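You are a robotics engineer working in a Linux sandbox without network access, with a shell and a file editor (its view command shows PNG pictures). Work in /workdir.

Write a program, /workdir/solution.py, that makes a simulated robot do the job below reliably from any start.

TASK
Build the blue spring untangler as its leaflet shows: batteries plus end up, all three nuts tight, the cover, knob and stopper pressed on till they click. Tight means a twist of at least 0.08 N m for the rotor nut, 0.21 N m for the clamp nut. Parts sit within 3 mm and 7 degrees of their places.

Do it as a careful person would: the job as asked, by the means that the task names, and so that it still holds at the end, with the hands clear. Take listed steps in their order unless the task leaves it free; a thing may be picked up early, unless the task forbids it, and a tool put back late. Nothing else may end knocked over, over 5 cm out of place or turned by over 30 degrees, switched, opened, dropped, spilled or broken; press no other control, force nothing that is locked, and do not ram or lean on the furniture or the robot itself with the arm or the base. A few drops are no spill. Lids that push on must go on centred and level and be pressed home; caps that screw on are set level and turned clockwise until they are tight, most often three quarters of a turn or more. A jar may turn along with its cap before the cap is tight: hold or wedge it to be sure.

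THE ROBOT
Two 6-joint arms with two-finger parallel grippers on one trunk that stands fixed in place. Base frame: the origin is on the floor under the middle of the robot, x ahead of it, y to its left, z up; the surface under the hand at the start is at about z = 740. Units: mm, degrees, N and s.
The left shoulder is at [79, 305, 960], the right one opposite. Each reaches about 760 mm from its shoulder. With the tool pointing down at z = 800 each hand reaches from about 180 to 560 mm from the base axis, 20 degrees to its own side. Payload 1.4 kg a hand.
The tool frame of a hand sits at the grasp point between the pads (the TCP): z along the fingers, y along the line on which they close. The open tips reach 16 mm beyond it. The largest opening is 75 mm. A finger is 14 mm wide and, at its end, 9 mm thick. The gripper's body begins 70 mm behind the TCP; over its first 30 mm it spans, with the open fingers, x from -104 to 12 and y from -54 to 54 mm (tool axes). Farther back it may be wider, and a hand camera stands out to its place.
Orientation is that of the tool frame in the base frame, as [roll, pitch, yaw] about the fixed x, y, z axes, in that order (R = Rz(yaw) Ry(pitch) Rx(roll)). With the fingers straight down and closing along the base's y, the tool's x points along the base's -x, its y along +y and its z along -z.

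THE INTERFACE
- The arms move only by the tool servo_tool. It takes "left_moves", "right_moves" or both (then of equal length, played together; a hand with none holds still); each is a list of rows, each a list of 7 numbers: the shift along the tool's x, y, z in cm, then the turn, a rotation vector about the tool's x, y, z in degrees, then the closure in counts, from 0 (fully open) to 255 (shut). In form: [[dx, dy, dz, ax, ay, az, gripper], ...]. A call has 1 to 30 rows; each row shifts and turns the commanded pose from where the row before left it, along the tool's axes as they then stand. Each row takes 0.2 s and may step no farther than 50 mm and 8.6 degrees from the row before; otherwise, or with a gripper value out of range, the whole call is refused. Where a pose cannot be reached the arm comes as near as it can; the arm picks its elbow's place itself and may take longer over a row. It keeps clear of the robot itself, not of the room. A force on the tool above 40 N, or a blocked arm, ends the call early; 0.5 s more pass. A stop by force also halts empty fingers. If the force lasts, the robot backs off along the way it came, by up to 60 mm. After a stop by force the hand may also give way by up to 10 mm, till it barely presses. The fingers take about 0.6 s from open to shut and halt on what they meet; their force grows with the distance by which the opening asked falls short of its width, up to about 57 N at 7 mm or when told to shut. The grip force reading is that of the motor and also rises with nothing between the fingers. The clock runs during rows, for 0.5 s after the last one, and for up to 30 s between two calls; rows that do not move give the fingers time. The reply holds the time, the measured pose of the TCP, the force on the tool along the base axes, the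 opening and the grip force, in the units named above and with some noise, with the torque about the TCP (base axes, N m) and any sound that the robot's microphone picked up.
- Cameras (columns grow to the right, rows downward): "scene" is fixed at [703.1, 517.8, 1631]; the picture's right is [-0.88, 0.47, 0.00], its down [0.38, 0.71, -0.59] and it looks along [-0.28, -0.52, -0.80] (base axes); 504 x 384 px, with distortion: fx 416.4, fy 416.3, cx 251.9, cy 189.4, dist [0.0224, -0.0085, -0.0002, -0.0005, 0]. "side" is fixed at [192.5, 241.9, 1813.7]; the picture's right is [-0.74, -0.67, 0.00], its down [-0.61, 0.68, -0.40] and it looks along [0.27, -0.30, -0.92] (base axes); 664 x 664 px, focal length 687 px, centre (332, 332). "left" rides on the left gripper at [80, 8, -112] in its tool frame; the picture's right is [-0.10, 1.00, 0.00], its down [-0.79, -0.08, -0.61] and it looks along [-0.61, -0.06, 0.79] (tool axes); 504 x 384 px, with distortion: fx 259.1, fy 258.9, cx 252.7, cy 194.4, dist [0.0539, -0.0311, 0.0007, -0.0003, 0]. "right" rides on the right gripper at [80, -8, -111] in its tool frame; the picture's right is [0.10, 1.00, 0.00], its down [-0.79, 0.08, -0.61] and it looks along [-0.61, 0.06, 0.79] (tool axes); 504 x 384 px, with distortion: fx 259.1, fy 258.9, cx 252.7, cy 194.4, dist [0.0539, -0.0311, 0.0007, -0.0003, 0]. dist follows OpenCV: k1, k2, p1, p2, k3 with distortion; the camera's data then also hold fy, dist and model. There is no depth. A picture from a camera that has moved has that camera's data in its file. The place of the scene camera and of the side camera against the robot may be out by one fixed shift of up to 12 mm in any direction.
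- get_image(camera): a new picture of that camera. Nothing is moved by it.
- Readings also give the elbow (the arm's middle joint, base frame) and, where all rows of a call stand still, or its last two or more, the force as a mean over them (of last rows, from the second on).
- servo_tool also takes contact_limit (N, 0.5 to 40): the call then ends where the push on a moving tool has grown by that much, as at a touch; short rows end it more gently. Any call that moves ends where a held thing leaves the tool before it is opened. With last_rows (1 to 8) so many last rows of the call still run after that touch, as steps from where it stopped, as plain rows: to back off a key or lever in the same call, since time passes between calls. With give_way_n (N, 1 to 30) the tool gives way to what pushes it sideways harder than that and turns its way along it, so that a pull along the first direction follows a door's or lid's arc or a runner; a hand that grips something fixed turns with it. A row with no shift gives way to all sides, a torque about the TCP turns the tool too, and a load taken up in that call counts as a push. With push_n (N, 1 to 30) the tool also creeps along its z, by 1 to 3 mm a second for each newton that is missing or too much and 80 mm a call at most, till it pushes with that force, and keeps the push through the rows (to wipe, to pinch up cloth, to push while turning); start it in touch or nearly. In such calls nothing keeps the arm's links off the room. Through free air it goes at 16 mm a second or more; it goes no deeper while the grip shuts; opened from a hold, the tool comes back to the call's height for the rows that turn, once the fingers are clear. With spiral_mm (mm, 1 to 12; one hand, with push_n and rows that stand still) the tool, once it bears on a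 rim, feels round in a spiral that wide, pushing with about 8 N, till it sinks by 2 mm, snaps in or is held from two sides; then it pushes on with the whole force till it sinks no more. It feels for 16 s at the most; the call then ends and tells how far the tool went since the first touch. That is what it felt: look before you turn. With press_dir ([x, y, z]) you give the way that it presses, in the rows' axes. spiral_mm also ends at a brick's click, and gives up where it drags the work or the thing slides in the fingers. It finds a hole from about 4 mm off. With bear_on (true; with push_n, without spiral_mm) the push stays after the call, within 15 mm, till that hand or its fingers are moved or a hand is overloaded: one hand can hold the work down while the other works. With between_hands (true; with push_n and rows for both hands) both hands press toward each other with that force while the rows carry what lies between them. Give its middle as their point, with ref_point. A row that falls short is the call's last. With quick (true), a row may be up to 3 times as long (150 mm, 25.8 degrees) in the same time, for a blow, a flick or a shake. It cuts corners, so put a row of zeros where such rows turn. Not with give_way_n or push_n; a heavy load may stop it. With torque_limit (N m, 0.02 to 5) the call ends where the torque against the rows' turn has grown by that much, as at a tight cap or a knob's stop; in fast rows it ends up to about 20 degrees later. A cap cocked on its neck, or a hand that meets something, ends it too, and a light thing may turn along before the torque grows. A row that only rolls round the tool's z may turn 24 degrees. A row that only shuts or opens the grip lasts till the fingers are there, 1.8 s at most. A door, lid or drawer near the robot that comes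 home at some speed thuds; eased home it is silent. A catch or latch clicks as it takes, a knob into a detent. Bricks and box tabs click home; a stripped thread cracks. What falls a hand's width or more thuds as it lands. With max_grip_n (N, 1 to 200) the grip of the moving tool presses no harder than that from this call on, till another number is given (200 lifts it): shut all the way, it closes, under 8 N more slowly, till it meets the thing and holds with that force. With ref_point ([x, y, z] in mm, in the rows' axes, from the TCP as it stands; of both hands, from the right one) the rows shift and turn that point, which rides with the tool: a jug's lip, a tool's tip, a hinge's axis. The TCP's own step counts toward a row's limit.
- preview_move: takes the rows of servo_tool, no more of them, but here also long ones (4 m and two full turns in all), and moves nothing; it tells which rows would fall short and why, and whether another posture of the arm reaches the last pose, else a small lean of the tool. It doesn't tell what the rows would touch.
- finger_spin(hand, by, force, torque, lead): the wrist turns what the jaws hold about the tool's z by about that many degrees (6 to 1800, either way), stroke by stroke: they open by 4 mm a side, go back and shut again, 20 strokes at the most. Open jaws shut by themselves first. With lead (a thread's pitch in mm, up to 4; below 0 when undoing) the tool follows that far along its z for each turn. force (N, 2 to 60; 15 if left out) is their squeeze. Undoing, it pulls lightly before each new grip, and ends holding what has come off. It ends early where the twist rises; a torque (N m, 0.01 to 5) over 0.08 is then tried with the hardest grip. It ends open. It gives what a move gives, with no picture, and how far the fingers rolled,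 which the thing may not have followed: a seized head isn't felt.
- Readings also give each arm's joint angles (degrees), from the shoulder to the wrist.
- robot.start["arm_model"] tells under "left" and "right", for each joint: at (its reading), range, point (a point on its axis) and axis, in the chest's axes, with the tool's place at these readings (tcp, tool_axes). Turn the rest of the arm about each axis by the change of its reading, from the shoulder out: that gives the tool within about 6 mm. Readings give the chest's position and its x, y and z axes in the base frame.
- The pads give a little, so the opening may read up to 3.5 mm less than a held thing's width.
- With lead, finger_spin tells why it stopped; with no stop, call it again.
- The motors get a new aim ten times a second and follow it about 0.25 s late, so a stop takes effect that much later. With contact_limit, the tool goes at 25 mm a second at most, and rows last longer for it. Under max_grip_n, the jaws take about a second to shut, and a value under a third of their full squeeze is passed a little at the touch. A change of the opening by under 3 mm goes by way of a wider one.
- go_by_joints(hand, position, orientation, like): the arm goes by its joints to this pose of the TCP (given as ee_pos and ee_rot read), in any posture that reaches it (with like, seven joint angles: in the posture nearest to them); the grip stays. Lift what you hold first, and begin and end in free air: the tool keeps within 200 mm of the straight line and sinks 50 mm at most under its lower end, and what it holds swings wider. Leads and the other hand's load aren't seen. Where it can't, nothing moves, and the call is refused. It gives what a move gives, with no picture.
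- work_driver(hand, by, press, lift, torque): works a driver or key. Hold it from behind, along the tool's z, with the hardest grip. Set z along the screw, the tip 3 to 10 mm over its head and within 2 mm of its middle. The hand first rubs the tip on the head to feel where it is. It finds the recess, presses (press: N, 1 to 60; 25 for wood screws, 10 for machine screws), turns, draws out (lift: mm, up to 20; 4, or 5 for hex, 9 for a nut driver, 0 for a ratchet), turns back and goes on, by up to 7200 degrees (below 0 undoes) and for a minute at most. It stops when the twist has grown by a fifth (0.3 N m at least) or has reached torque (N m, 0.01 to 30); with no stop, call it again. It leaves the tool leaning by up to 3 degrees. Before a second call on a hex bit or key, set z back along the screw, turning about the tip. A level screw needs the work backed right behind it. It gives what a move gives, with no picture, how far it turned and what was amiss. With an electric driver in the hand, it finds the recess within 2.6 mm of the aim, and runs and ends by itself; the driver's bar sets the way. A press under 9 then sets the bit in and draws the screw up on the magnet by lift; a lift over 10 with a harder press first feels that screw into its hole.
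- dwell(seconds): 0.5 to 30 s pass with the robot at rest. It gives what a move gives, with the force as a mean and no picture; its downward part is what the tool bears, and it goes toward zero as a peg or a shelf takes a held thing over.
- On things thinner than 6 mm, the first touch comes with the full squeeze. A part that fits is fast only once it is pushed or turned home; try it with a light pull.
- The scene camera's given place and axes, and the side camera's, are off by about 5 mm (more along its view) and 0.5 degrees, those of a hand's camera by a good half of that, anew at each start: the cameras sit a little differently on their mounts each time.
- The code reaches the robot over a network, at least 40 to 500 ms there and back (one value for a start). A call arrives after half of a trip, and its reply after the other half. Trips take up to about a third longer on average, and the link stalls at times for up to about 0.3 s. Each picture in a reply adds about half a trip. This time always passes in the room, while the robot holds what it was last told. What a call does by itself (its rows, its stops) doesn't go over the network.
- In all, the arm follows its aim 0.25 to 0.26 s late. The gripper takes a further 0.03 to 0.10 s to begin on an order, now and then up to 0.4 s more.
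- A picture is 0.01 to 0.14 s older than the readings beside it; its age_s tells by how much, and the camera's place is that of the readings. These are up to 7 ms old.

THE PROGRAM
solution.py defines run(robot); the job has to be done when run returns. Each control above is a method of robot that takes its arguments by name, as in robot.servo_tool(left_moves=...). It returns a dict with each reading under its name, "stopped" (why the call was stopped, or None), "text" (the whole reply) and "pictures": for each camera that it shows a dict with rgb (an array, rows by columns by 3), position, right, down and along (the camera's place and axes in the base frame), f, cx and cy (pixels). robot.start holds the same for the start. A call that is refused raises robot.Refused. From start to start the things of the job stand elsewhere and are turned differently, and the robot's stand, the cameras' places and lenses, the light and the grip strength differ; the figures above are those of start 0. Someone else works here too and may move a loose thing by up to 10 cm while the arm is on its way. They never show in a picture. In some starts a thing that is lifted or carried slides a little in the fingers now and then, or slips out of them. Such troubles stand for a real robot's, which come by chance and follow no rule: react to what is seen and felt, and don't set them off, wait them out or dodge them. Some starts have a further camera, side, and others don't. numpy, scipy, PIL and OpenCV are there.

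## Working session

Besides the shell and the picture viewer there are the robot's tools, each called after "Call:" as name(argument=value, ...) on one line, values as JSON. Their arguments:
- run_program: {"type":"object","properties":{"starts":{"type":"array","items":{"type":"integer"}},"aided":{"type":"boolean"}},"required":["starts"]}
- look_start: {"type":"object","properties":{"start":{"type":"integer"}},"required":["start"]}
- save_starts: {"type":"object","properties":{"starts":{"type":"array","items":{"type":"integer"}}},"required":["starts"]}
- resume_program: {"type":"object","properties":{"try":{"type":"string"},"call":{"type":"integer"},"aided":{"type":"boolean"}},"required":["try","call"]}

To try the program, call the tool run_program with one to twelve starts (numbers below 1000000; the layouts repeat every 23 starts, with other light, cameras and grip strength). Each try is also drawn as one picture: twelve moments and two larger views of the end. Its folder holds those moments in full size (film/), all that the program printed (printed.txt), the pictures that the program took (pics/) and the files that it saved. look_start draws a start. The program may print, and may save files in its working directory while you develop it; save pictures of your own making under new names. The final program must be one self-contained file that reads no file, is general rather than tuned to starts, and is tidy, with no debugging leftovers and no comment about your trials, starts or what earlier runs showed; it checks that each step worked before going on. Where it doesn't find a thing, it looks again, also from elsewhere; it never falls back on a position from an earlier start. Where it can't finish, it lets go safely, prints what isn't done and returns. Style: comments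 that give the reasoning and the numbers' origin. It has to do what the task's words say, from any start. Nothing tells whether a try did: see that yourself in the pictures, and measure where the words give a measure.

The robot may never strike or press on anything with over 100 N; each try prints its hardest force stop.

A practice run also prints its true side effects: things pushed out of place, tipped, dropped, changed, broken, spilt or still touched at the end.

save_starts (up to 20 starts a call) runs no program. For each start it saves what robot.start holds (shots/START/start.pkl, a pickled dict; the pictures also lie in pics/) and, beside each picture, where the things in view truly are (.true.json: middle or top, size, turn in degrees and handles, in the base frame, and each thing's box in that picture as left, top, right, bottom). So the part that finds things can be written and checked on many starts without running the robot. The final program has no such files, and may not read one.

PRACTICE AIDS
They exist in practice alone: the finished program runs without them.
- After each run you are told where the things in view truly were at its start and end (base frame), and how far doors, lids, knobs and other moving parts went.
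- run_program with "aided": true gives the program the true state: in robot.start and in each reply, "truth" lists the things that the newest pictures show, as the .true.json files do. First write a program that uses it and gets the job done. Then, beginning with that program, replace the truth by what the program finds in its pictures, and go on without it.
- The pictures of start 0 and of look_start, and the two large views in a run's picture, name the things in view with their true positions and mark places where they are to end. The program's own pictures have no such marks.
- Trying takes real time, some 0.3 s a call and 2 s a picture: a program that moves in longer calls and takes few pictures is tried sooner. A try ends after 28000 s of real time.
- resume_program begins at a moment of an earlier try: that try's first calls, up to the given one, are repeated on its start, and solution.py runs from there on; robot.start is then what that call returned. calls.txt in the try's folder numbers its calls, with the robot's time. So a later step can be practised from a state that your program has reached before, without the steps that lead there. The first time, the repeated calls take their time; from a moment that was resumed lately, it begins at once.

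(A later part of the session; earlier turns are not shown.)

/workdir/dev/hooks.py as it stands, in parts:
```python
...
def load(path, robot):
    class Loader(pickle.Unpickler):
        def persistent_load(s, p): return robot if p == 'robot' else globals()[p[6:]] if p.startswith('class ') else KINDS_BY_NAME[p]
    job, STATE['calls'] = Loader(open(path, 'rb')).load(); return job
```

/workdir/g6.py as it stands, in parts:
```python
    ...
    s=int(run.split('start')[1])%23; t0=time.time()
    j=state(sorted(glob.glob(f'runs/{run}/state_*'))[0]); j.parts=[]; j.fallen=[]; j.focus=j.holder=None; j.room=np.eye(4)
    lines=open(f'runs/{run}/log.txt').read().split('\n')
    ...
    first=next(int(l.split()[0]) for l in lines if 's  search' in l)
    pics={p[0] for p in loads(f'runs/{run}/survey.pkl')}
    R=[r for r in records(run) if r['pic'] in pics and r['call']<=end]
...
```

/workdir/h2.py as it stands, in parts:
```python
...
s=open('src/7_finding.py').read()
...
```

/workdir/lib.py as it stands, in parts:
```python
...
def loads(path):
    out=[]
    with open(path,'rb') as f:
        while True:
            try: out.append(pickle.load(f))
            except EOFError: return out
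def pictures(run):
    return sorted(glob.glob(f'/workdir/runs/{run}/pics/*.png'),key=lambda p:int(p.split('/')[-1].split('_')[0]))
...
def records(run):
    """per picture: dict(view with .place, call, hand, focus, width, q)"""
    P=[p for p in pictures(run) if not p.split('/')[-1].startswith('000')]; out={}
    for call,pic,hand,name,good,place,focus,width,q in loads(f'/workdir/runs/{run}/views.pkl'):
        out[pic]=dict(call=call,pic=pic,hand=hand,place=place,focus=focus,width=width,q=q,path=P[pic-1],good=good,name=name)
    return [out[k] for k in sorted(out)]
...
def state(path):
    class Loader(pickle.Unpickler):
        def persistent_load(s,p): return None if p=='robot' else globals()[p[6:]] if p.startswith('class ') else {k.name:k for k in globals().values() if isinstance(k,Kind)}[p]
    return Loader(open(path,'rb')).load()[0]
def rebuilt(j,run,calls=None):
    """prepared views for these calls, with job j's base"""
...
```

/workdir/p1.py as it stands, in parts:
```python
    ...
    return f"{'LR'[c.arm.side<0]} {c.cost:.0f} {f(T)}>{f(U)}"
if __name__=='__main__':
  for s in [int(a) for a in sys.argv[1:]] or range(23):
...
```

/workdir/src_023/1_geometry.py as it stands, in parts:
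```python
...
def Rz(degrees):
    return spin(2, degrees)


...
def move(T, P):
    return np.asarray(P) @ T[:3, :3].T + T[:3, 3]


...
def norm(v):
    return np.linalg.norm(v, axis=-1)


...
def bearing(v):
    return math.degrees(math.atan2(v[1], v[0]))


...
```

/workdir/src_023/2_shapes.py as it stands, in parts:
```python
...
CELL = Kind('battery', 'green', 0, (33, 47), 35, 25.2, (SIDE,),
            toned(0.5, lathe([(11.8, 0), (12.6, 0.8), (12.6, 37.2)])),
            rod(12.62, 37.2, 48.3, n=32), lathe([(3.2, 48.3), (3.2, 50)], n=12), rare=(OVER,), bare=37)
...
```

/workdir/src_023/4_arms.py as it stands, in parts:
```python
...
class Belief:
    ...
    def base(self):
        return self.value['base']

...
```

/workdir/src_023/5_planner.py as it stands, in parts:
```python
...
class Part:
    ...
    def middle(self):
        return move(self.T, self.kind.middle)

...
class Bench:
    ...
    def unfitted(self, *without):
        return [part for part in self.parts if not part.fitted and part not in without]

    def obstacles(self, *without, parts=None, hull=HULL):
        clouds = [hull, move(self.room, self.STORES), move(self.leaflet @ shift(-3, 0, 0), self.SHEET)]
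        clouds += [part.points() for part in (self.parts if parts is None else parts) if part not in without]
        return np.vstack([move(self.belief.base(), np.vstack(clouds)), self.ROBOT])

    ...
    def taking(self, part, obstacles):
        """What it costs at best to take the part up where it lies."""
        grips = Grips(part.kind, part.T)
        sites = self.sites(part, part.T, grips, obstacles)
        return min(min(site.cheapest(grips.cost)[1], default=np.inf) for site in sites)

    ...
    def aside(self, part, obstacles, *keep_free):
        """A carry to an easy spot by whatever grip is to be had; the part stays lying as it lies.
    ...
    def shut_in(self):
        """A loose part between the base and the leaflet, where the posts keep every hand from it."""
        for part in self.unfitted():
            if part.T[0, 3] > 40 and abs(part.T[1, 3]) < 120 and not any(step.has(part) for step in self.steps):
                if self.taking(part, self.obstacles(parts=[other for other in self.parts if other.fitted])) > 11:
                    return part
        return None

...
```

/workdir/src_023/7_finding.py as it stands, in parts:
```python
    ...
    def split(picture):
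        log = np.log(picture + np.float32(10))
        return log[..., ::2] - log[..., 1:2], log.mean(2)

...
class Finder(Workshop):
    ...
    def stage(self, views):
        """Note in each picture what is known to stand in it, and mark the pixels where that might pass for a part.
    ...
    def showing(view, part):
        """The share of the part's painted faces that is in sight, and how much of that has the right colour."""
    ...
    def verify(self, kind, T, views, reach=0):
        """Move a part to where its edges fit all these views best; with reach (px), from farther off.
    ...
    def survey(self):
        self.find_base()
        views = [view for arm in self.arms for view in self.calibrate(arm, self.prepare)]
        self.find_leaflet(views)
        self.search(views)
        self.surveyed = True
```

View /workdir/v/a.png

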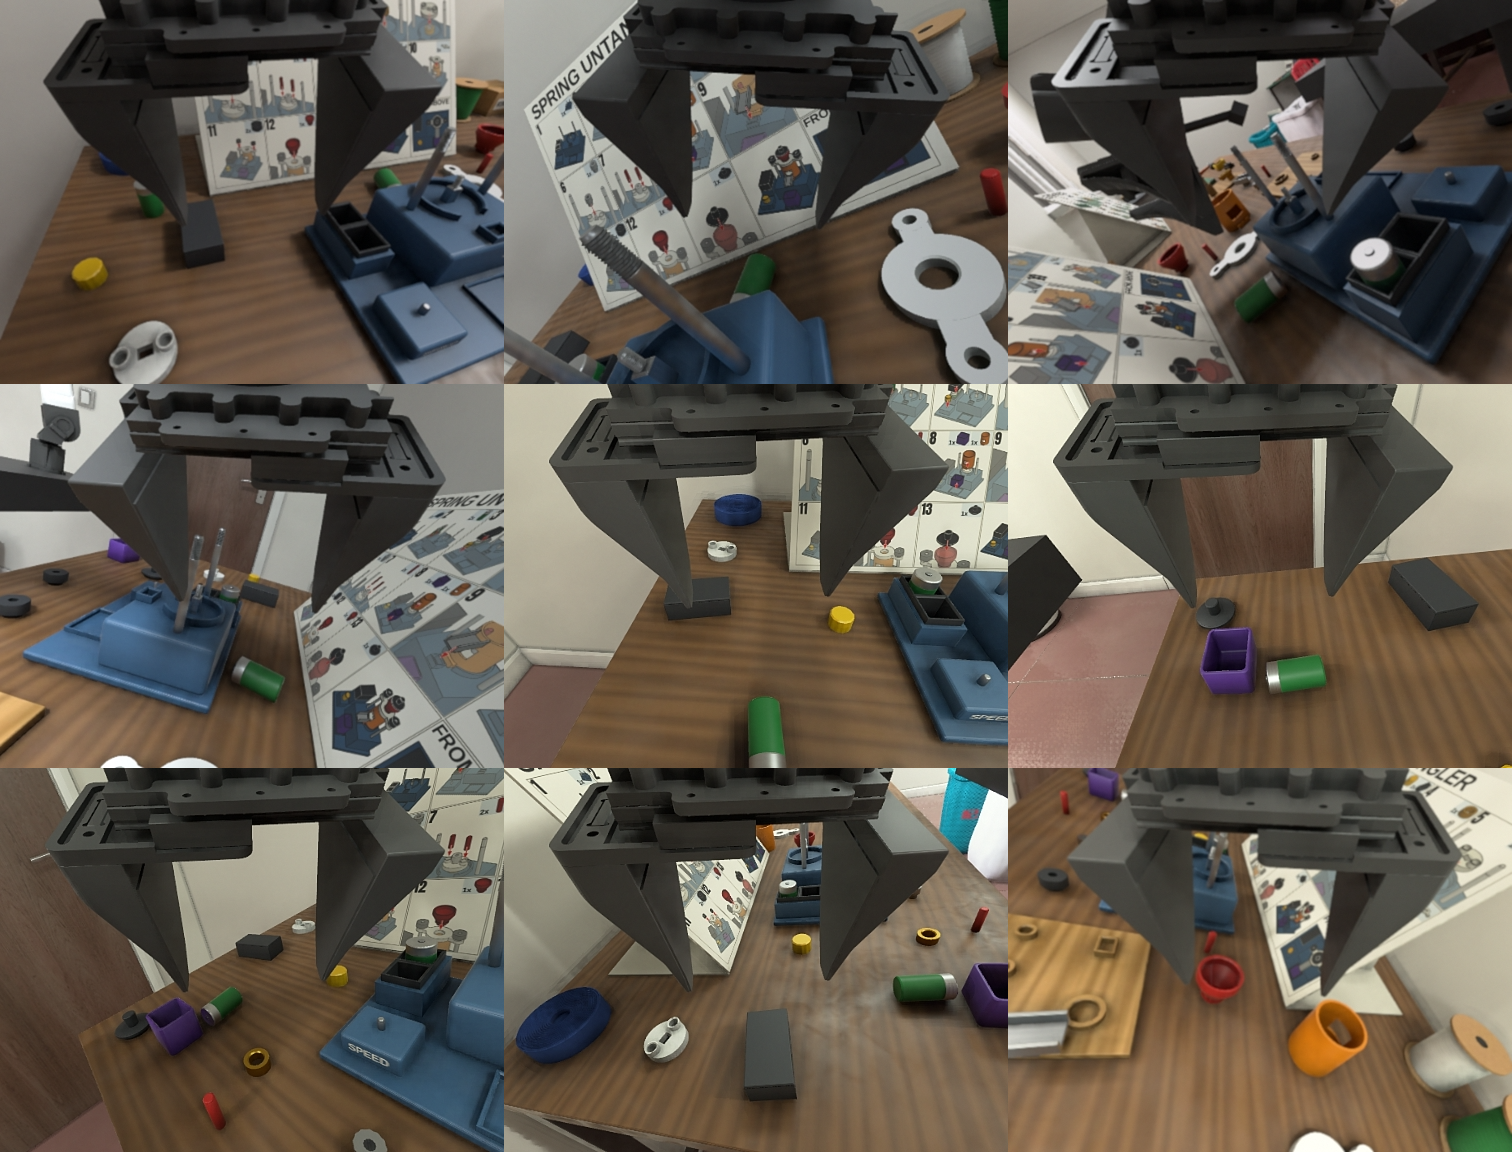

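```bash
cd /workdir && cat src/6_workshop.py | sed -n 1,337p
```

```text
# ---------------------------------------------------------------- looking and getting about

MARGIN = 30.0  # kept in free air, where an arm trails its aim and sags by up to a centimetre


def union(meshes):
    return sum(meshes[1:], meshes[0])


class Workshop(Bench):
    """The bench with the two arms: pictures that correct the belief, and ways through the air.

    focus is the part that the belief follows; holder is the arm that has it, if any. fallen lists the kinds of
    which one has been dropped: only such a part is ever taken to lie upside down. aimed is the tool pose at
    which a hand was last sent to work.
    """

    LEVEL = pose([[0, 0, 1], [1, 0, 0], [0, 1, 0]], 0)  # a hand's camera hangs upside down

    def __init__(self, robot):
        hands = ('left', 'right')
        belief = Belief('base', 'part', *[(hand, error) for hand in hands for error in ('offsets', 'mount', 'play')])
        super().__init__(belief, [Arm(robot, belief, hand, self.listen) for hand in hands])
        self.robot, self.focus, self.holder, self.offset, self.aimed = robot, None, None, np.eye(4), None
        self.surveyed, self.base_seen, self.in_sight, self.fallen = False, False, False, []

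    def listen(self, reply, near):
        """A snap is the nearest part that could click doing so; a pop is the nearest that had clicked coming loose."""
        for sound in re.findall('snap|pop', str(reply.get('heard'))):
            steps = [step for step in self.steps if step.click and step.home == (sound == 'pop')]
            if sound == 'snap':
                steps = [step for step in steps if step.part or self.focus and self.focus.kind is step.kind]
            if steps:
                min(steps, key=lambda step: norm(self.world(step.seat)[:3, 3] - near)).home = sound == 'snap'

    def other(self, arm):
        return self.arms[arm is self.arms[0]]

    def attend(self, part, mm, degrees):
        """Follow a part that rests somewhere, known this well along and about the base's axes."""
        middle = shift(*part.middle())
        self.focus, self.holder, self.offset = part, None, inv(middle) @ part.T
        turns = part.kind.fold or lean(part.T) % 170 > 10
        self.belief.reset('part', middle, spread(mm, degrees * np.array([1, 1, 1 if turns else 0.01])))

    def anchor(self, q=None):
        return (self.holder.tool(q) if self.holder else self.belief['base']) @ self.belief['part'] @ self.offset

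    def placed(self):
        """The pose of the part in focus in the base's frame, brought up to date."""
        self.focus.T = inv(self.belief.base()) @ self.anchor().T
        return self.focus.T

    def built(self):
        return union([BASE] + [part.mesh() for part in self.parts if part.fitted and part is not self.focus])

    def loose(self, *without):
        if self.focus:
            self.placed()
        return [part.kind.mesh.at(self.world(part.T)) for part in self.parts
                if part not in without and (not part.fitted or part is self.focus)]

    def observe(self, view, mesh, anchor, others, least=0.5):
        """Fit a mesh, whose pose anchor() estimates, among the other meshes; learn from the fit if it is good.

        It is good if the share least of its edge points lie on edges; where few are in sight, three quarters must.
        """
        def predict():
            return view.arm.camera(view.q).inv() @ anchor()

        expected, scene = predict().T, Scene(union(others).at(inv(view.arm.camera(view.q).T)))
        doubt = self.belief.doubt(predict()) + spread(0.25, 0.15)
        corners = mesh.V[::1 + len(mesh.V) // 12]
        # how far off the mesh may be in the picture says how widely to search
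        moved = np.array([view.pixel(move(expected @ twist(x), corners)) for x in np.linalg.cholesky(doubt).T])
        pixels = np.median(norm(norm(moved - view.pixel(move(expected, corners))).T))
        rolls, reach = (-4, 0, 4) if pixels > 12 else (0,) if pixels > 4 else (), int(min(3 * pixels, 80))
        starts = [expected] + [best_shift(view, mesh, Rz(roll) @ expected, reach, scene) for roll in rolls]
        sigmas = (4, 3, 2, 1.5, 1, 0.7) if pixels > 4 else (3, 2, 1.2, 0.7) if pixels > 1.8 else (2, 1.4, 1, 0.7)
        step = 3.0 if len(mesh.V) > 600 else 2.0
        fits = [Fit(view, mesh, expected, doubt, scene, start, sigmas, step) for start in starts]
        fit = max(fits, key=lambda fit: fit.proof)
        fit.good = fit.count >= 12 and fit.share >= max(least, 0.75 * (fit.count < 20))
        if fit.good:
            self.belief.learn(predict, fit, doubt)
            view.T = view.arm.camera(view.q).T
        return fit

    def second_guess(self, name, doubt, observe):
        """Fit again with more doubt about a thing that may have slid; the doubt stays only if the fit is good."""
        known = self.belief.P.copy()
        self.belief.blur(name, doubt)
        fit = observe()
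        self.belief.P = self.belief.P if fit.good else known
        return fit

    def see_base(self, view):
        """Where the base does not fit, it may have slid; that is believed only if it then fits much better."""
        def observe(least):
            return self.observe(view, self.built(), lambda: self.belief['base'], others, least)

        before, others = self.belief.base(), self.loose() + [arm.mesh() for arm in self.arms]
        fit = observe(0.45 if self.surveyed else 0.5)
        if self.surveyed and not fit.good and fit.count > 200:
            fit = self.second_guess('base', spread((6, 6, 0), (0, 0, 3)), lambda: observe(max(fit.share + 0.12, 0.5)))
        if self.surveyed:
            self.rebase(before)
        return fit

    def see_focus(self, view, least=0.55):
        others = self.loose(self.focus) + [self.built().at(self.belief.base())] + [arm.mesh() for arm in self.arms]
        fit = self.observe(view, self.focus.kind.mesh, self.anchor, others, least)
        self.placed()
        return fit

    def see_fingers(self, view):
        arm = view.arm
        return self.observe(view, fingers(arm.width), arm.tool, [PALM.at(arm.tool().T)])

    def look(self, arm, least=0.55):
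        """A picture of the part in focus; whether that was where it should be, or had only slid in the fingers.

        Among the leaflet's print, two thirds of a small part's edges can be found by chance; a slide must do better.
        """
        view = arm.view()
        self.base_seen = self.see_base(view).good
        fit = self.see_focus(view, least)
        self.in_sight = fit.count >= 20
        if self.holder and self.in_sight and fit.share < 0.65:
            return self.second_guess('part', spread((5, 0.2, 5), (0.5, 6, 0.5)),
                                     lambda: self.see_focus(view, max(fit.share + 0.2, 0.69))).good or fit.good
        return fit.good

    def cargo(self, arm, q):
        """Points of the arm at the reading q, with what it holds."""
        if arm is not self.holder:
            return arm.points(q)
        return np.vstack([arm.points(q), move(self.anchor(q).T, self.focus.kind.points[::4])])

    def clearance(self, arm, *postures):
        """A function of the arm's reading: its distance from the room, and from the other arm in those postures.

        The other arm counts 35 mm larger, since the robot keeps a distance of its own. While a part is missing,
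        it might stand anywhere.
        """
        floor = TABLE + max((kind.height for kind in self.missing()), default=0)
        room = cKDTree(self.obstacles(self.focus if self.holder else None))
        mates = [cKDTree(self.cargo(self.other(arm), q)) for q in postures if np.isfinite(q).all()]

        def gap(q):
            P = self.cargo(arm, q)
            return min([P[:, 2].min() - floor, room.query(P, distance_upper_bound=70)[0].min()]
                       + [mate.query(P, distance_upper_bound=105)[0].min() - 35 for mate in mates])

        return gap

    def way_up(self, arm, q, margin=MARGIN):
        """Readings from q straight up until the hand is that far from all things, or else to where it is farthest."""
        gap, T = self.clearance(arm), arm.tool(q).T
        way, gaps = [q], [gap(q)]
        for higher in arm.joints(np.array([up(z) @ T for z in range(10, 200, 10)])):
            if gaps[-1] >= margin or np.isinf(arm.strain(higher)):
                break
            way.append(higher)
            gaps.append(gap(higher))
        return way[:1 + np.argmax(gaps + 0.3 * np.arange(len(gaps)))]

    def route(self, arm, start, goal, margin, tries=0):
        """Postures through which to go, as low as keeps the margin, and the share of the margin that they keep.

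        Where an end has less room than that, the way need only gain room as it leaves it. If no plain way
        will do, the corners of the best are shaken at random, so many times.
        """
        def raised(q, level):
            while forward(arm.side, q)[2, 3] < level and q[1] > -40:
                q = np.minimum(q + [0, -2, 0, 2, 0, 0], np.maximum(arm.allowed(HIGHEST) - 2, q))
            return q

        def better(best, via):
            corners, kept, stride = [start, *via, goal], 1, [1.5, 1.5, 2.5, 4, 4, 8]  # each some 15 mm at the tool
            way = [np.linspace(a, b, 2 + int((np.abs(b - a) / stride).max()))[1:] for a, b in zip(corners, corners[1:])]
            for q in rng.permutation(np.vstack(way)):
                kept = min(kept, gap(q) / min(margin, *(at_ends + 2 * np.maximum(np.abs(q - ends).max(1) - 2.5, 0))))
                if kept <= best[0]:
                    return best
            return kept, via

        gap, ends, best = self.clearance(arm, self.other(arm).q), np.array([start, goal]), (-np.inf, [])
        at_ends, rng = np.array([np.clip(gap(q), 3, margin) * 0.9 for q in ends]), np.random.default_rng(0)
        tucked = [np.array([q[0], -5, 105, 55, q[4] / 2, q[5]]) for q in ends]
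        for middle in ([], tucked):
            for level in (0, 830, 880, 930, 980, 1040):
                best = best if best[0] >= 1 else better(best, [raised(start, level), *middle, raised(goal, level)])
        for _ in range(tries):
            if best[0] < 0.9:
                via = best[1] + rng.normal(0, 9, (len(best[1]), 6)) * (rng.random((len(best[1]), 1)) < 0.5)
                best = better(best, list(via)) if np.isfinite(arm.strain(via)).all() else best
        kept, via = best
        return kept, [q for before, q in zip([start] + via, via) if min(norm(q - before), norm(q - goal)) > 0.1]

    def travel(self, arm, goal, then=None, margin=MARGIN, within=None):
        """Go to the reading goal, first straight up out of any tight place, and with a pause at each corner.

        The other arm makes room if it is in the way, there or at the reading then.
        """
        if not np.isfinite(goal).all():
            raise Setback('out of reach')
        mate, out = self.other(arm), self.way_up(arm, arm.q, margin)
        near = cKDTree(mate.points())
        crowded = min(near.query(self.cargo(arm, q))[0].min() for q in (goal, goal if then is None else then)) < 60
        kept, via = (0, []) if crowded else self.route(arm, out[-1], goal, margin)
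        if kept < 0.9:
            if mate is not self.holder:
                self.park(mate)
            kept, via = self.route(arm, out[-1], goal, margin, 300)
        if kept < 0.6:
            self.aimed = arm.tool(goal if then is None else then).T
            raise Setback('no free way')
        way = arm.shaken([q + arm.sag for q in out], [0] + [1.4] * len(out))[1:]
        way += [q for corner in out[1:][-1:] + via for q in (corner, corner)]
        pace = 0.75 if arm is self.holder else 1.0
        if within:
            arm.settle(goal, within, way, pace)
        else:
            arm.send(way + [goal, goal], pace)

    def come_over(self, arm, T, height=RISE):
        """Go this high over the tool pose T, and higher until there is room all round; returns how high."""
        if not np.isfinite(arm.joints(up(height) @ T)).all():
            raise Setback('out of reach')
        self.aimed, way = T, self.way_up(arm, arm.joints(up(height) @ T))
        self.travel(arm, way[-1], arm.joints(T), within=4)
        return height + 10 * (len(way) - 1)

    def withdraw(self, arm):
        """Straight up, until there is room all round, or as far as the arm reaches."""
        way = arm.joints(np.array([up(z) @ arm.tool().T for z in np.linspace(0, RISE, 9)]))
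        way = [arm.q] + list(way[np.isfinite(way).all(1)][1:])
        way += self.way_up(arm, way[-1])[1:]
        arm.settle(way[-1], 5, arm.shaken(way[1:], [1.4] * (len(way) - 2)))

    @staticmethod
    def parking(arm):
        return np.array([45 * arm.side, -10, 100, 60, 0, 0])

    def park(self, arm):
        goal = self.parking(arm)
        if np.abs(arm.q - goal).max() > 5:
            out = self.way_up(arm, arm.q)
            via = out[-1:] + self.route(arm, out[-1], goal, MARGIN, 300)[1]
            arm.send(arm.shaken(out, [1.4] * len(out))[1:] + [q for corner in via for q in (corner, corner)] + [goal])

    def vantage(self, arm, points, elevations, distances, unlike, postures=(), margin=MARGIN, worst=np.inf):
        """The cost and the reading of the best place from which to see the points (world).

        It should look along none of the directions unlike, and keep clear of the other arm in those postures.
        The points are put 22 degrees off the camera's axis, in the middle of what the fingers leave free.
        """
        target, mate = points.mean(0), self.other(arm)
        azimuths, rolls = bearing(target - shoulder(arm.side)) + np.arange(-120, 121, 15), (-45, -20, 0, 20, 45)
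        azimuth, elevation, distance, roll = (x.ravel() for x in np.meshgrid(azimuths, elevations, distances, rolls))
        sight = Rz(azimuth) @ Ry(elevation)
        cameras = sight @ self.LEVEL @ Rz(roll) @ Rx(-22)
        cameras[:, :3, 3] = target - distance[:, None] * sight[:, :3, 0]
        tools = cameras @ inv(arm.lens)
        q = arm.joints(tools)
        cost = arm.strain(q) + (distance / 120) ** 2 + np.abs(elevation - elevations[0]) / 15 + self.wariness(tools)
        cost += np.nan_to_num(np.abs(q - arm.q)).sum(1) / 200
        for direction in unlike:
            cost += 5 * (sight[:, :3, 0] @ unit(direction)) ** 4
        for x in postures:
            cost[cKDTree(self.cargo(mate, x)).query(tools[:, :3, 3])[0] < margin + 50] = np.inf
        gap, best = self.clearance(arm, *postures), (worst, None)
        things = union([self.built().at(self.belief.base()), *self.loose(self.focus), *map(mate.mesh, postures[:1])])
        for k in np.argsort(cost)[:250]:
            if cost[k] >= best[0]:
                break
            room = gap(q[k])
            if room >= margin:
                P = move(inv(cameras[k]), points)
                hidden = np.mean((1 - Scene(things.at(inv(cameras[k]))).cast(P)[1]) * P[:, 2] > 3)
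                total = cost[k] + 8 * hidden + max(1 - (room - margin) / 15, 0)
                best = (total, q[k]) if total < best[0] else best
        return best

    def spot_base(self, picture):
        """The base's pose from a fixed camera, or None: the largest patches of its blue, then the shape's edges."""
        view, fits = View(picture), []
        hue, saturation, _ = cv2.split(cv2.cvtColor(view.rgb, cv2.COLOR_RGB2HSV))
        blue = np.uint8((hue > 95) & (hue < 112) & (saturation > 70))
        _, _, stats, centres = cv2.connectedComponentsWithStats(cv2.morphologyEx(blue, cv2.MORPH_OPEN, np.ones((5, 5))))
        mesh = self.built()
        for k in 1 + np.argsort(-stats[1:, 4])[:2]:
            for yaw in (0, -10, 10, -20, 20, -30, 30):
                middle = view.on_plane(centres[k], TABLE + 30)[0]
                T = inv(view.T) @ shift(*middle[:2], TABLE) @ Rz(yaw) @ shift(33, -28, 0)
                fits.append(Fit(view, mesh, T, spread((30, 30, 5), (0.5, 0.5, 8)), None,
                                best_shift(view, mesh, T, 12), (2, 1.2, 1, 0.7)))
        fit = max(fits, key=lambda fit: fit.proof, default=None)
        if fit and fit.share > 0.52:
            T = view.T @ fit.T
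            return shift(*T[:2, 3], TABLE) @ Rz(bearing(T[:, 0]))
        return None

    def find_base(self):
        """To within the 15 mm to which the fixed cameras' places are known; if need be with the arms drawn back."""
        pictures = self.robot.start['pictures']
        T = self.spot_base(pictures['scene'])
        for arm in self.arms if T is None else ():
            arm.send([np.array([arm.q[0], -10, 100, 60, 0, 0]), self.parking(arm)])
        for camera in ('scene', 'side'):
            if T is None and camera in pictures:
                T = self.spot_base(self.robot.get_image(camera=camera)['pictures'][camera])
        if T is None:
            raise Hopeless('the base is not to be seen')
        self.belief.reset('base', T, spread((15, 15, 0), (0, 0, 2)))

    def calibrate(self, arm, prepare):
        """Pictures of the base from several sides, and of the fingers at several openings, tell the arm's errors.

        Until the first of them the hand may be 40 mm off, so it keeps well away.
        """
        points, sights, good = move(self.belief.base(), BASE.points(40)), [], []
        for opening, elevations in zip((75, 20, 48, 75, 30, 75, 60), ((55,), (35,), (60,), (40,)) * 2):
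            margin = MARGIN if good else 65
            arm.opening = opening
            q = self.vantage(arm, points, elevations + (45,), (270, 330, 400), sights, margin=margin)[1]
            self.travel(arm, q, margin=margin)
            view = arm.view()
            self.see_fingers(view)
            good += [prepare(view)] if self.see_base(view).good else []
            sights.append(points.mean(0) - view.T[:3, 3])
            if len(good) == 4:
                return good[1:]
        raise Setback(f'the {arm.hand} camera does not make out the base')
```

```bash
cd /workdir && grep -n -B12 -A22 "was stopped" runs/023_start191/log.txt | cut -c1-200 | head -60; cat > k1.py <<'E'
from lib import *
import time
j=state('runs/023_start203/state_0174_end.pkl')
p=[p for p in j.unfitted() if p.kind is CELL][0]
print(p.middle(), p.T[:3,2], j.leaflet[:3,3], bearing(j.leaflet[:,0]), j.belief.base()[:3,3])
t=time.time(); print('shut', j.shut_in() is p, j.taking(p,j.obstacles(parts=[])))
for heading in range(130,211,20):
    way=move(j.room@Rz(heading),[38,0,0])*[1,1,0]
    ob=j.obstacles(parts=[],hull=j.HULL+way)
    a=j.aside(p,ob)
    print(heading, j.taking(p,ob), a and a.cost, time.time()-t)
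a=j.aside(p,j.obstacles(parts=[],hull=j.HULL[:1])); print('no base', j.taking(p,j.obstacles(parts=[],hull=j.HULL[:1])), a and a.cost)
E
python3 k1.py
```

```text
72-  43   161s    pull [-5.8 -1.1 -0.8] F [8.0, -0.5, 0.3] w 45.7
73-  44   163s    pull [-6.6 -1.5 -0.9] F [9.1, -0.2, -0.1] w 45.7
74-  45   165s    pull [-8.  -1.6 -1. ] F [8.4, 0.7, 0.0] w 45.7
75-  46   167s    pull [-9.2 -1.9 -0.8] F [8.9, 2.5, -0.1] w 45.7
76-  47   169s    pull [-9.9 -2.3 -1. ] F [11.3, 0.2, 0.4] w 45.7
77-  48   170s    pull [-11.3  -2.8  -0.9] F [12.4, 2.1, -1.2] w 45.7
78-  49   172s    pull [-13.9  -3.5  -1.2] F [10.1, 1.3, 0.8] w 45.7
79-  50   174s    pull [-16.6  -3.7  -1.1] F [11.3, 2.4, -1.0] w 45.7
80-  51   176s    pull [-19.5  -4.6  -1.2] F [10.3, 1.6, 0.2] w 45.7
81-  52   178s    pull [-22.6  -5.4  -1. ] F [9.1, 0.9, 0.4] w 45.7
82-  53   180s    text: stopped in row 5 (left hand): the arm was blocked; the commanded pose is now the measured one []
83-  53   180s    key: stopped in row 5 (left hand) the arm was blocked; the commanded pose is now the measured one
84:  53   180s  SETBACK the left arm was stopped: stopped in row 5 (left hand): the arm was blocked; the commanded pose is now the measured one
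85-  53   180s recover
86-  55   183s  grip 54 w 53.8 force 0.0
87-  56   190s  park left 
88-  58   194s  park right 
89-  59   194s STEP 0 battery cpu 82
90-  59   194s do battery
91-  59   194s  inspect battery
92-  60   214s   travel left  [-2.8 47.2 74.9 38.4  3.1 47.5] miss 6.3
93-  61   214s     l base ok  sh 0.81 pr 0.73 n 76 d 230 dx [ 2.5  2.4  0.3 -0.1  0.1  1.3] sd [4.3 4.2 1.4 0.3 0.3 4. ]
94-  62   223s   travel left  [  0.6  49.   73.   42.5 -36.5 -58.2] miss 2.3
95-  63   223s     l base ok  sh 0.75 pr 0.70 n 651 d 326 dx [-0.4  2.8 -0.2  0.3  0.1 -0.8] sd [3.  1.9 1.4 0.3 0.3 1. ]
96-  63   223s     prove battery 0.87 [ 46.6 172.3   0.4] lean 0.4 yaw 2.1 | err [-0.  -0.3  0.4] true tilt 0 yaw -80
97-  63   223s  plan battery battery battery left cost 4 -4/15>64/15 open 41/41 tcp [ 0.  0. 53.] final True cpu 95
98-  63   223s  take battery 
99-  65   233s      settle calls 2 miss 2.4 sag [ 0.  1. -4.  2.  0.  0.]
100-  65   233s   travel left   [-7.7 55.8 54.  56.6  0.6  2.6] miss 2.4
101-  66   233s     l base ok  sh 0.66 pr 0.59 n 668 d 280 dx [ 1.6 -3.  -6.4  0.7 -0.4  0.3] sd [1.7 1.6 1.3 0.3 0.3 0.4]
102-  66   233s     l part ok  sh 0.77 pr 0.71 n 156 d 215 dx [ 0.8  2.5  1.7 -0.2  0.4 -0. ] sd [2.6 2.5 0.8 0.5 0.5 0.2] -> [ 47.1 174.6   1. ] lean 0.4 yaw 2.1 | err [-0.4  2.3  1. ] true tilt 0 ya
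103-  67   238s     settle calls 1 miss 2.4 sag [-0. -0. -2.  2. -1.  1.]
104-  68   238s     l base ok  sh 0.63 pr 0.55 n 657 d 256 dx [ 1.1  0.2  0.3 -0.2 -0.4  0.4] sd [1.1 1.4 0.8 0.2 0.2 0.3]
105-  68   238s     l part ok  sh 0.91 pr 0.84 n 179 d 185 dx [-0.9  0.5  1.8 -0.  -0.2  0. ] sd [0.6 0.5 0.7 0.3 0.4 0.1] -> [ 46.6 174.9   2.1] lean 0.5 yaw 2.1 | err [-1.3  2.7  2.1] true tilt 0 ya
106-  71   247s     settle calls 3 miss 0.9 sag [ 0.  0. -7.  5.  0.  0.]
[ 81.1 -15.7  12.6] [-1.   0.3  0. ] [138.2  19.    0. ] -0.24754641272633213 [536.2 -52.1 740. ]
shut True inf
130 inf None 11.298823118209839
150 inf 11.727090743875129 23.155243635177612
170 inf 15.107605769358566 36.01571035385132
190 inf None 48.48458456993103
210 inf 24.827656558963817 61.18553185462952
no base 1.8525900225472078 4.864370023309685
```

```bash
cd /workdir && cat > k2.py <<'E'
from lib import *
import sys,re
def views_after(j,run,call,n):
    P=[p for p in pictures(run) if not p.split('/')[-1].startswith('000')]
    S={s[0] for s in loads(f'runs/{run}/survey.pkl')}
    R=[r for r in records(run) if r['call']>call and r['pic'] in S][:n]
    return rebuilt(j,run,[r['call'] for r in R])
if __name__=='__main__':
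  for run in sys.argv[1:]:
    for f in sorted(glob.glob(f'runs/{run}/state_*'))[:-1][:12:1 if run=='023_start193' else 2]:
        j=state(f); call=int(f.split('_')[2]); V=views_after(j,run,call,2)
        if run=='023_start193' and call>60: V=views_after(j,run,82,5)
        j.stage(V)
        for p in j.unfitted():
            sh=[j.showing(v,p) for v in V]; d=[norm(v.place[:3,3]-p.middle()) for v in V]
            for v,(a,b),dd in zip(V,sh,d):
                if a>.8 and dd<380:
                    keep=j.parts; j.parts=[o for o in keep if o is not p]; j.stage([v]); _,s,q=j.verify(p.kind,p.T,[v],5); j.parts=keep; j.stage([v])
                    print(run,v.call,p.kind.name.replace(' ','_'),f'{dd:.0f} {a:.2f} {b:.2f} {s:.2f} {norm(q.middle()-p.middle()):.1f}',flush=True)
E
(timeout 170 python3 k2.py 023_start193 023_start184 023_start195 023_start199 023_start191 > k2a.txt 2>&1 &) ; timeout 170 python3 k2.py 023_start186 023_start194 023_start196 023_start201 023_start202 > k2b.txt 2>&1; sleep 2; grep 193 k2a.txt | grep -v " [0-9][0-9] [a-z]" | head -0; grep "193 .*cup" k2a.txt; cat k2a.txt k2b.txt | wc -l;  cat k2a.txt k2b.txt | awk '$6<0.55 || $7<0.5' | sort -k3,3 -k6,6n | head -70; grep -h " plan " runs/02[123]*/log.txt | grep -o "cost [0-9]*" | awk '{print $2}' | sort -n | uniq -c | tr '\n' ';'
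```

```text
023_start193 86 cup 249 1.00 0.22 0.08 0.0
023_start193 88 cup 328 1.00 0.48 0.18 0.0
023_start193 90 cup 317 1.00 0.42 0.10 0.0
289
023_start184 35 battery 180 1.00 0.00 0.01 0.0
023_start184 38 battery 178 1.00 0.00 0.02 0.0
023_start193 86 battery 245 1.00 0.00 0.04 0.0
023_start193 90 battery 292 1.00 0.00 0.06 0.0
023_start201 29 battery 176 1.00 0.00 0.01 0.0
023_start201 31 battery 173 1.00 0.00 0.02 0.0
023_start193 88 battery 351 1.00 0.03 0.05 0.0
023_start193 84 battery 242 1.00 0.12 0.03 0.0
023_start193 92 chute 243 0.83 0.04 0.08 0.0
023_start196 292 chute 272 1.00 0.29 0.68 2.8
023_start186 249 chute 319 1.00 1.00 0.49 1.6
023_start186 251 chute 314 1.00 1.00 0.42 3.1
023_start193 86 cup 249 1.00 0.22 0.08 0.0
023_start193 90 cup 317 1.00 0.42 0.10 0.0
023_start193 88 cup 328 1.00 0.48 0.18 0.0
023_start199 186 cup 190 1.00 0.97 0.38 8.2
023_start202 586 drum 221 1.00 0.43 0.73 1.5
023_start196 618 drum 226 1.00 0.45 0.80 3.8
023_start186 624 peg 229 1.00 0.00 0.02 0.0
023_start186 626 peg 224 1.00 0.00 0.01 0.0
023_start184 508 peg 170 1.00 0.18 0.14 0.0
023_start195 514 peg 174 1.00 0.36 0.14 0.0
023_start186 353 peg 281 1.00 0.42 0.81 4.6
023_start184 288 peg 150 1.00 0.53 0.57 2.4
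023_start184 288 rotor_nut 220 1.00 0.15 0.78 8.1
023_start202 57 spacer 224 1.00 0.39 0.63 2.6
023_start201 31 spacer 320 0.86 0.53 0.79 1.6
023_start201 96 spacer 191 1.00 0.54 0.83 1.6
023_start195 103 speed_knob 176 1.00 0.00 0.03 0.0
023_start195 105 speed_knob 215 1.00 0.00 0.06 0.0
023_start184 112 speed_knob 170 1.00 0.24 0.15 0.0
023_start199 91 speed_knob 176 1.00 0.43 0.85 3.5
023_start184 109 speed_knob 175 1.00 0.77 0.24 0.0
      6 0;    118 1;    109 2;     60 3;     84 4;     66 5;     36 6;     32 7;     33 8;     32 9;      7 10;     10 11;      1 12;      3 13;      4 15;      9 16;      3 17;      1 18;      1 36;
```

```bash
cd /workdir && cat ed.py && grep -A14 "slipped" runs/022_start164/log.txt | cut -c1-180 | head -30; python3 - <<'E'
import pickle
L=pickle.load(open('/workdir/layouts.pkl','rb'))
from collections import Counter
print(Counter((t['name'],round(t['tilt'])) for s in L for t in L[s][1] if t['tilt']>10))
E
```

```text
def sub(path, old, new, count=1):
    import glob
    path=glob.glob(f'/workdir/src/{path}*')[0] if len(path)<3 else path
    s=open(path).read(); assert old in s, (path, old[:70]); open(path,'w').write(s.replace(old,new,count))
def between(path, a, b, new):
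    import glob
    path=glob.glob(f'/workdir/src/{path}*')[0] if len(path)<3 else path
    s=open(path).read(); i=s.index(a); j=s.index(b,i) if b else len(s); open(path,'w').write(s[:i]+new+s[j:])
 249   794s   SETBACK the speed knob has slipped from the fingers
 250   799s   park left 
 252   806s   travel left  [-28.7   7.   91.4  58.9  -1.  -69.4] miss 4.3
 253   806s     l base ok  sh 0.77 pr 0.72 n 671 d 465 dx [ -8.7 -27.7  -0.2   0.3   0.2  -2.6] sd [15.1 15.1  1.3  0.3  0.3  2. ]
 253   806s   search  
 254   811s    travel left  [ -0.   41.9  81.   25.5  -3.9 -65. ] miss 5.0
 255   811s      l base ok  sh 0.74 pr 0.69 n 331 d 456 dx [-0.5  3.2  0.5  0.1  0.1 -0.1] sd [2.5 1.9 1.7 0.3 0.3 0.4]
 255   811s      prove speed knob 0.84 [184.7 306.4   0.1] lean 1.7 yaw -1.1 | err [ 0.4  1.1 -0.3] true tilt 0 yaw -85
 255   811s  inspect speed knob
 256   816s   travel left  [ -0.7  57.8  54.   46.5  -6.3 -80.7] miss 4.8
 257   816s     l base ok  sh 0.72 pr 0.70 n 97 d 464 dx [-1.2 -1.5  0.9  0.1  0.1 -0.3] sd [2.1 1.7 1.6 0.2 0.2 0.3]
 258   822s   travel left  [-6.  55.1 63.3 28.7 20.2  0.8] miss 4.9
 259   822s     prove speed knob 0.88 [184.7 306.7   0.8] lean 3.2 yaw 0.4 | err [0.6 0.3 0.5] true tilt 0 yaw -85
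 259   822s  plan speed knob speed knob speed knob left cost 4 3/43>-27/43 open 42/42 tcp [-6.  0. 20.] final True cpu 234
 259   822s  take speed knob 
Counter({('feed hopper', 69): 4, ('beater peg', 90): 2, ('feed hopper', 68): 2, ('outlet chute', 69): 2})
```

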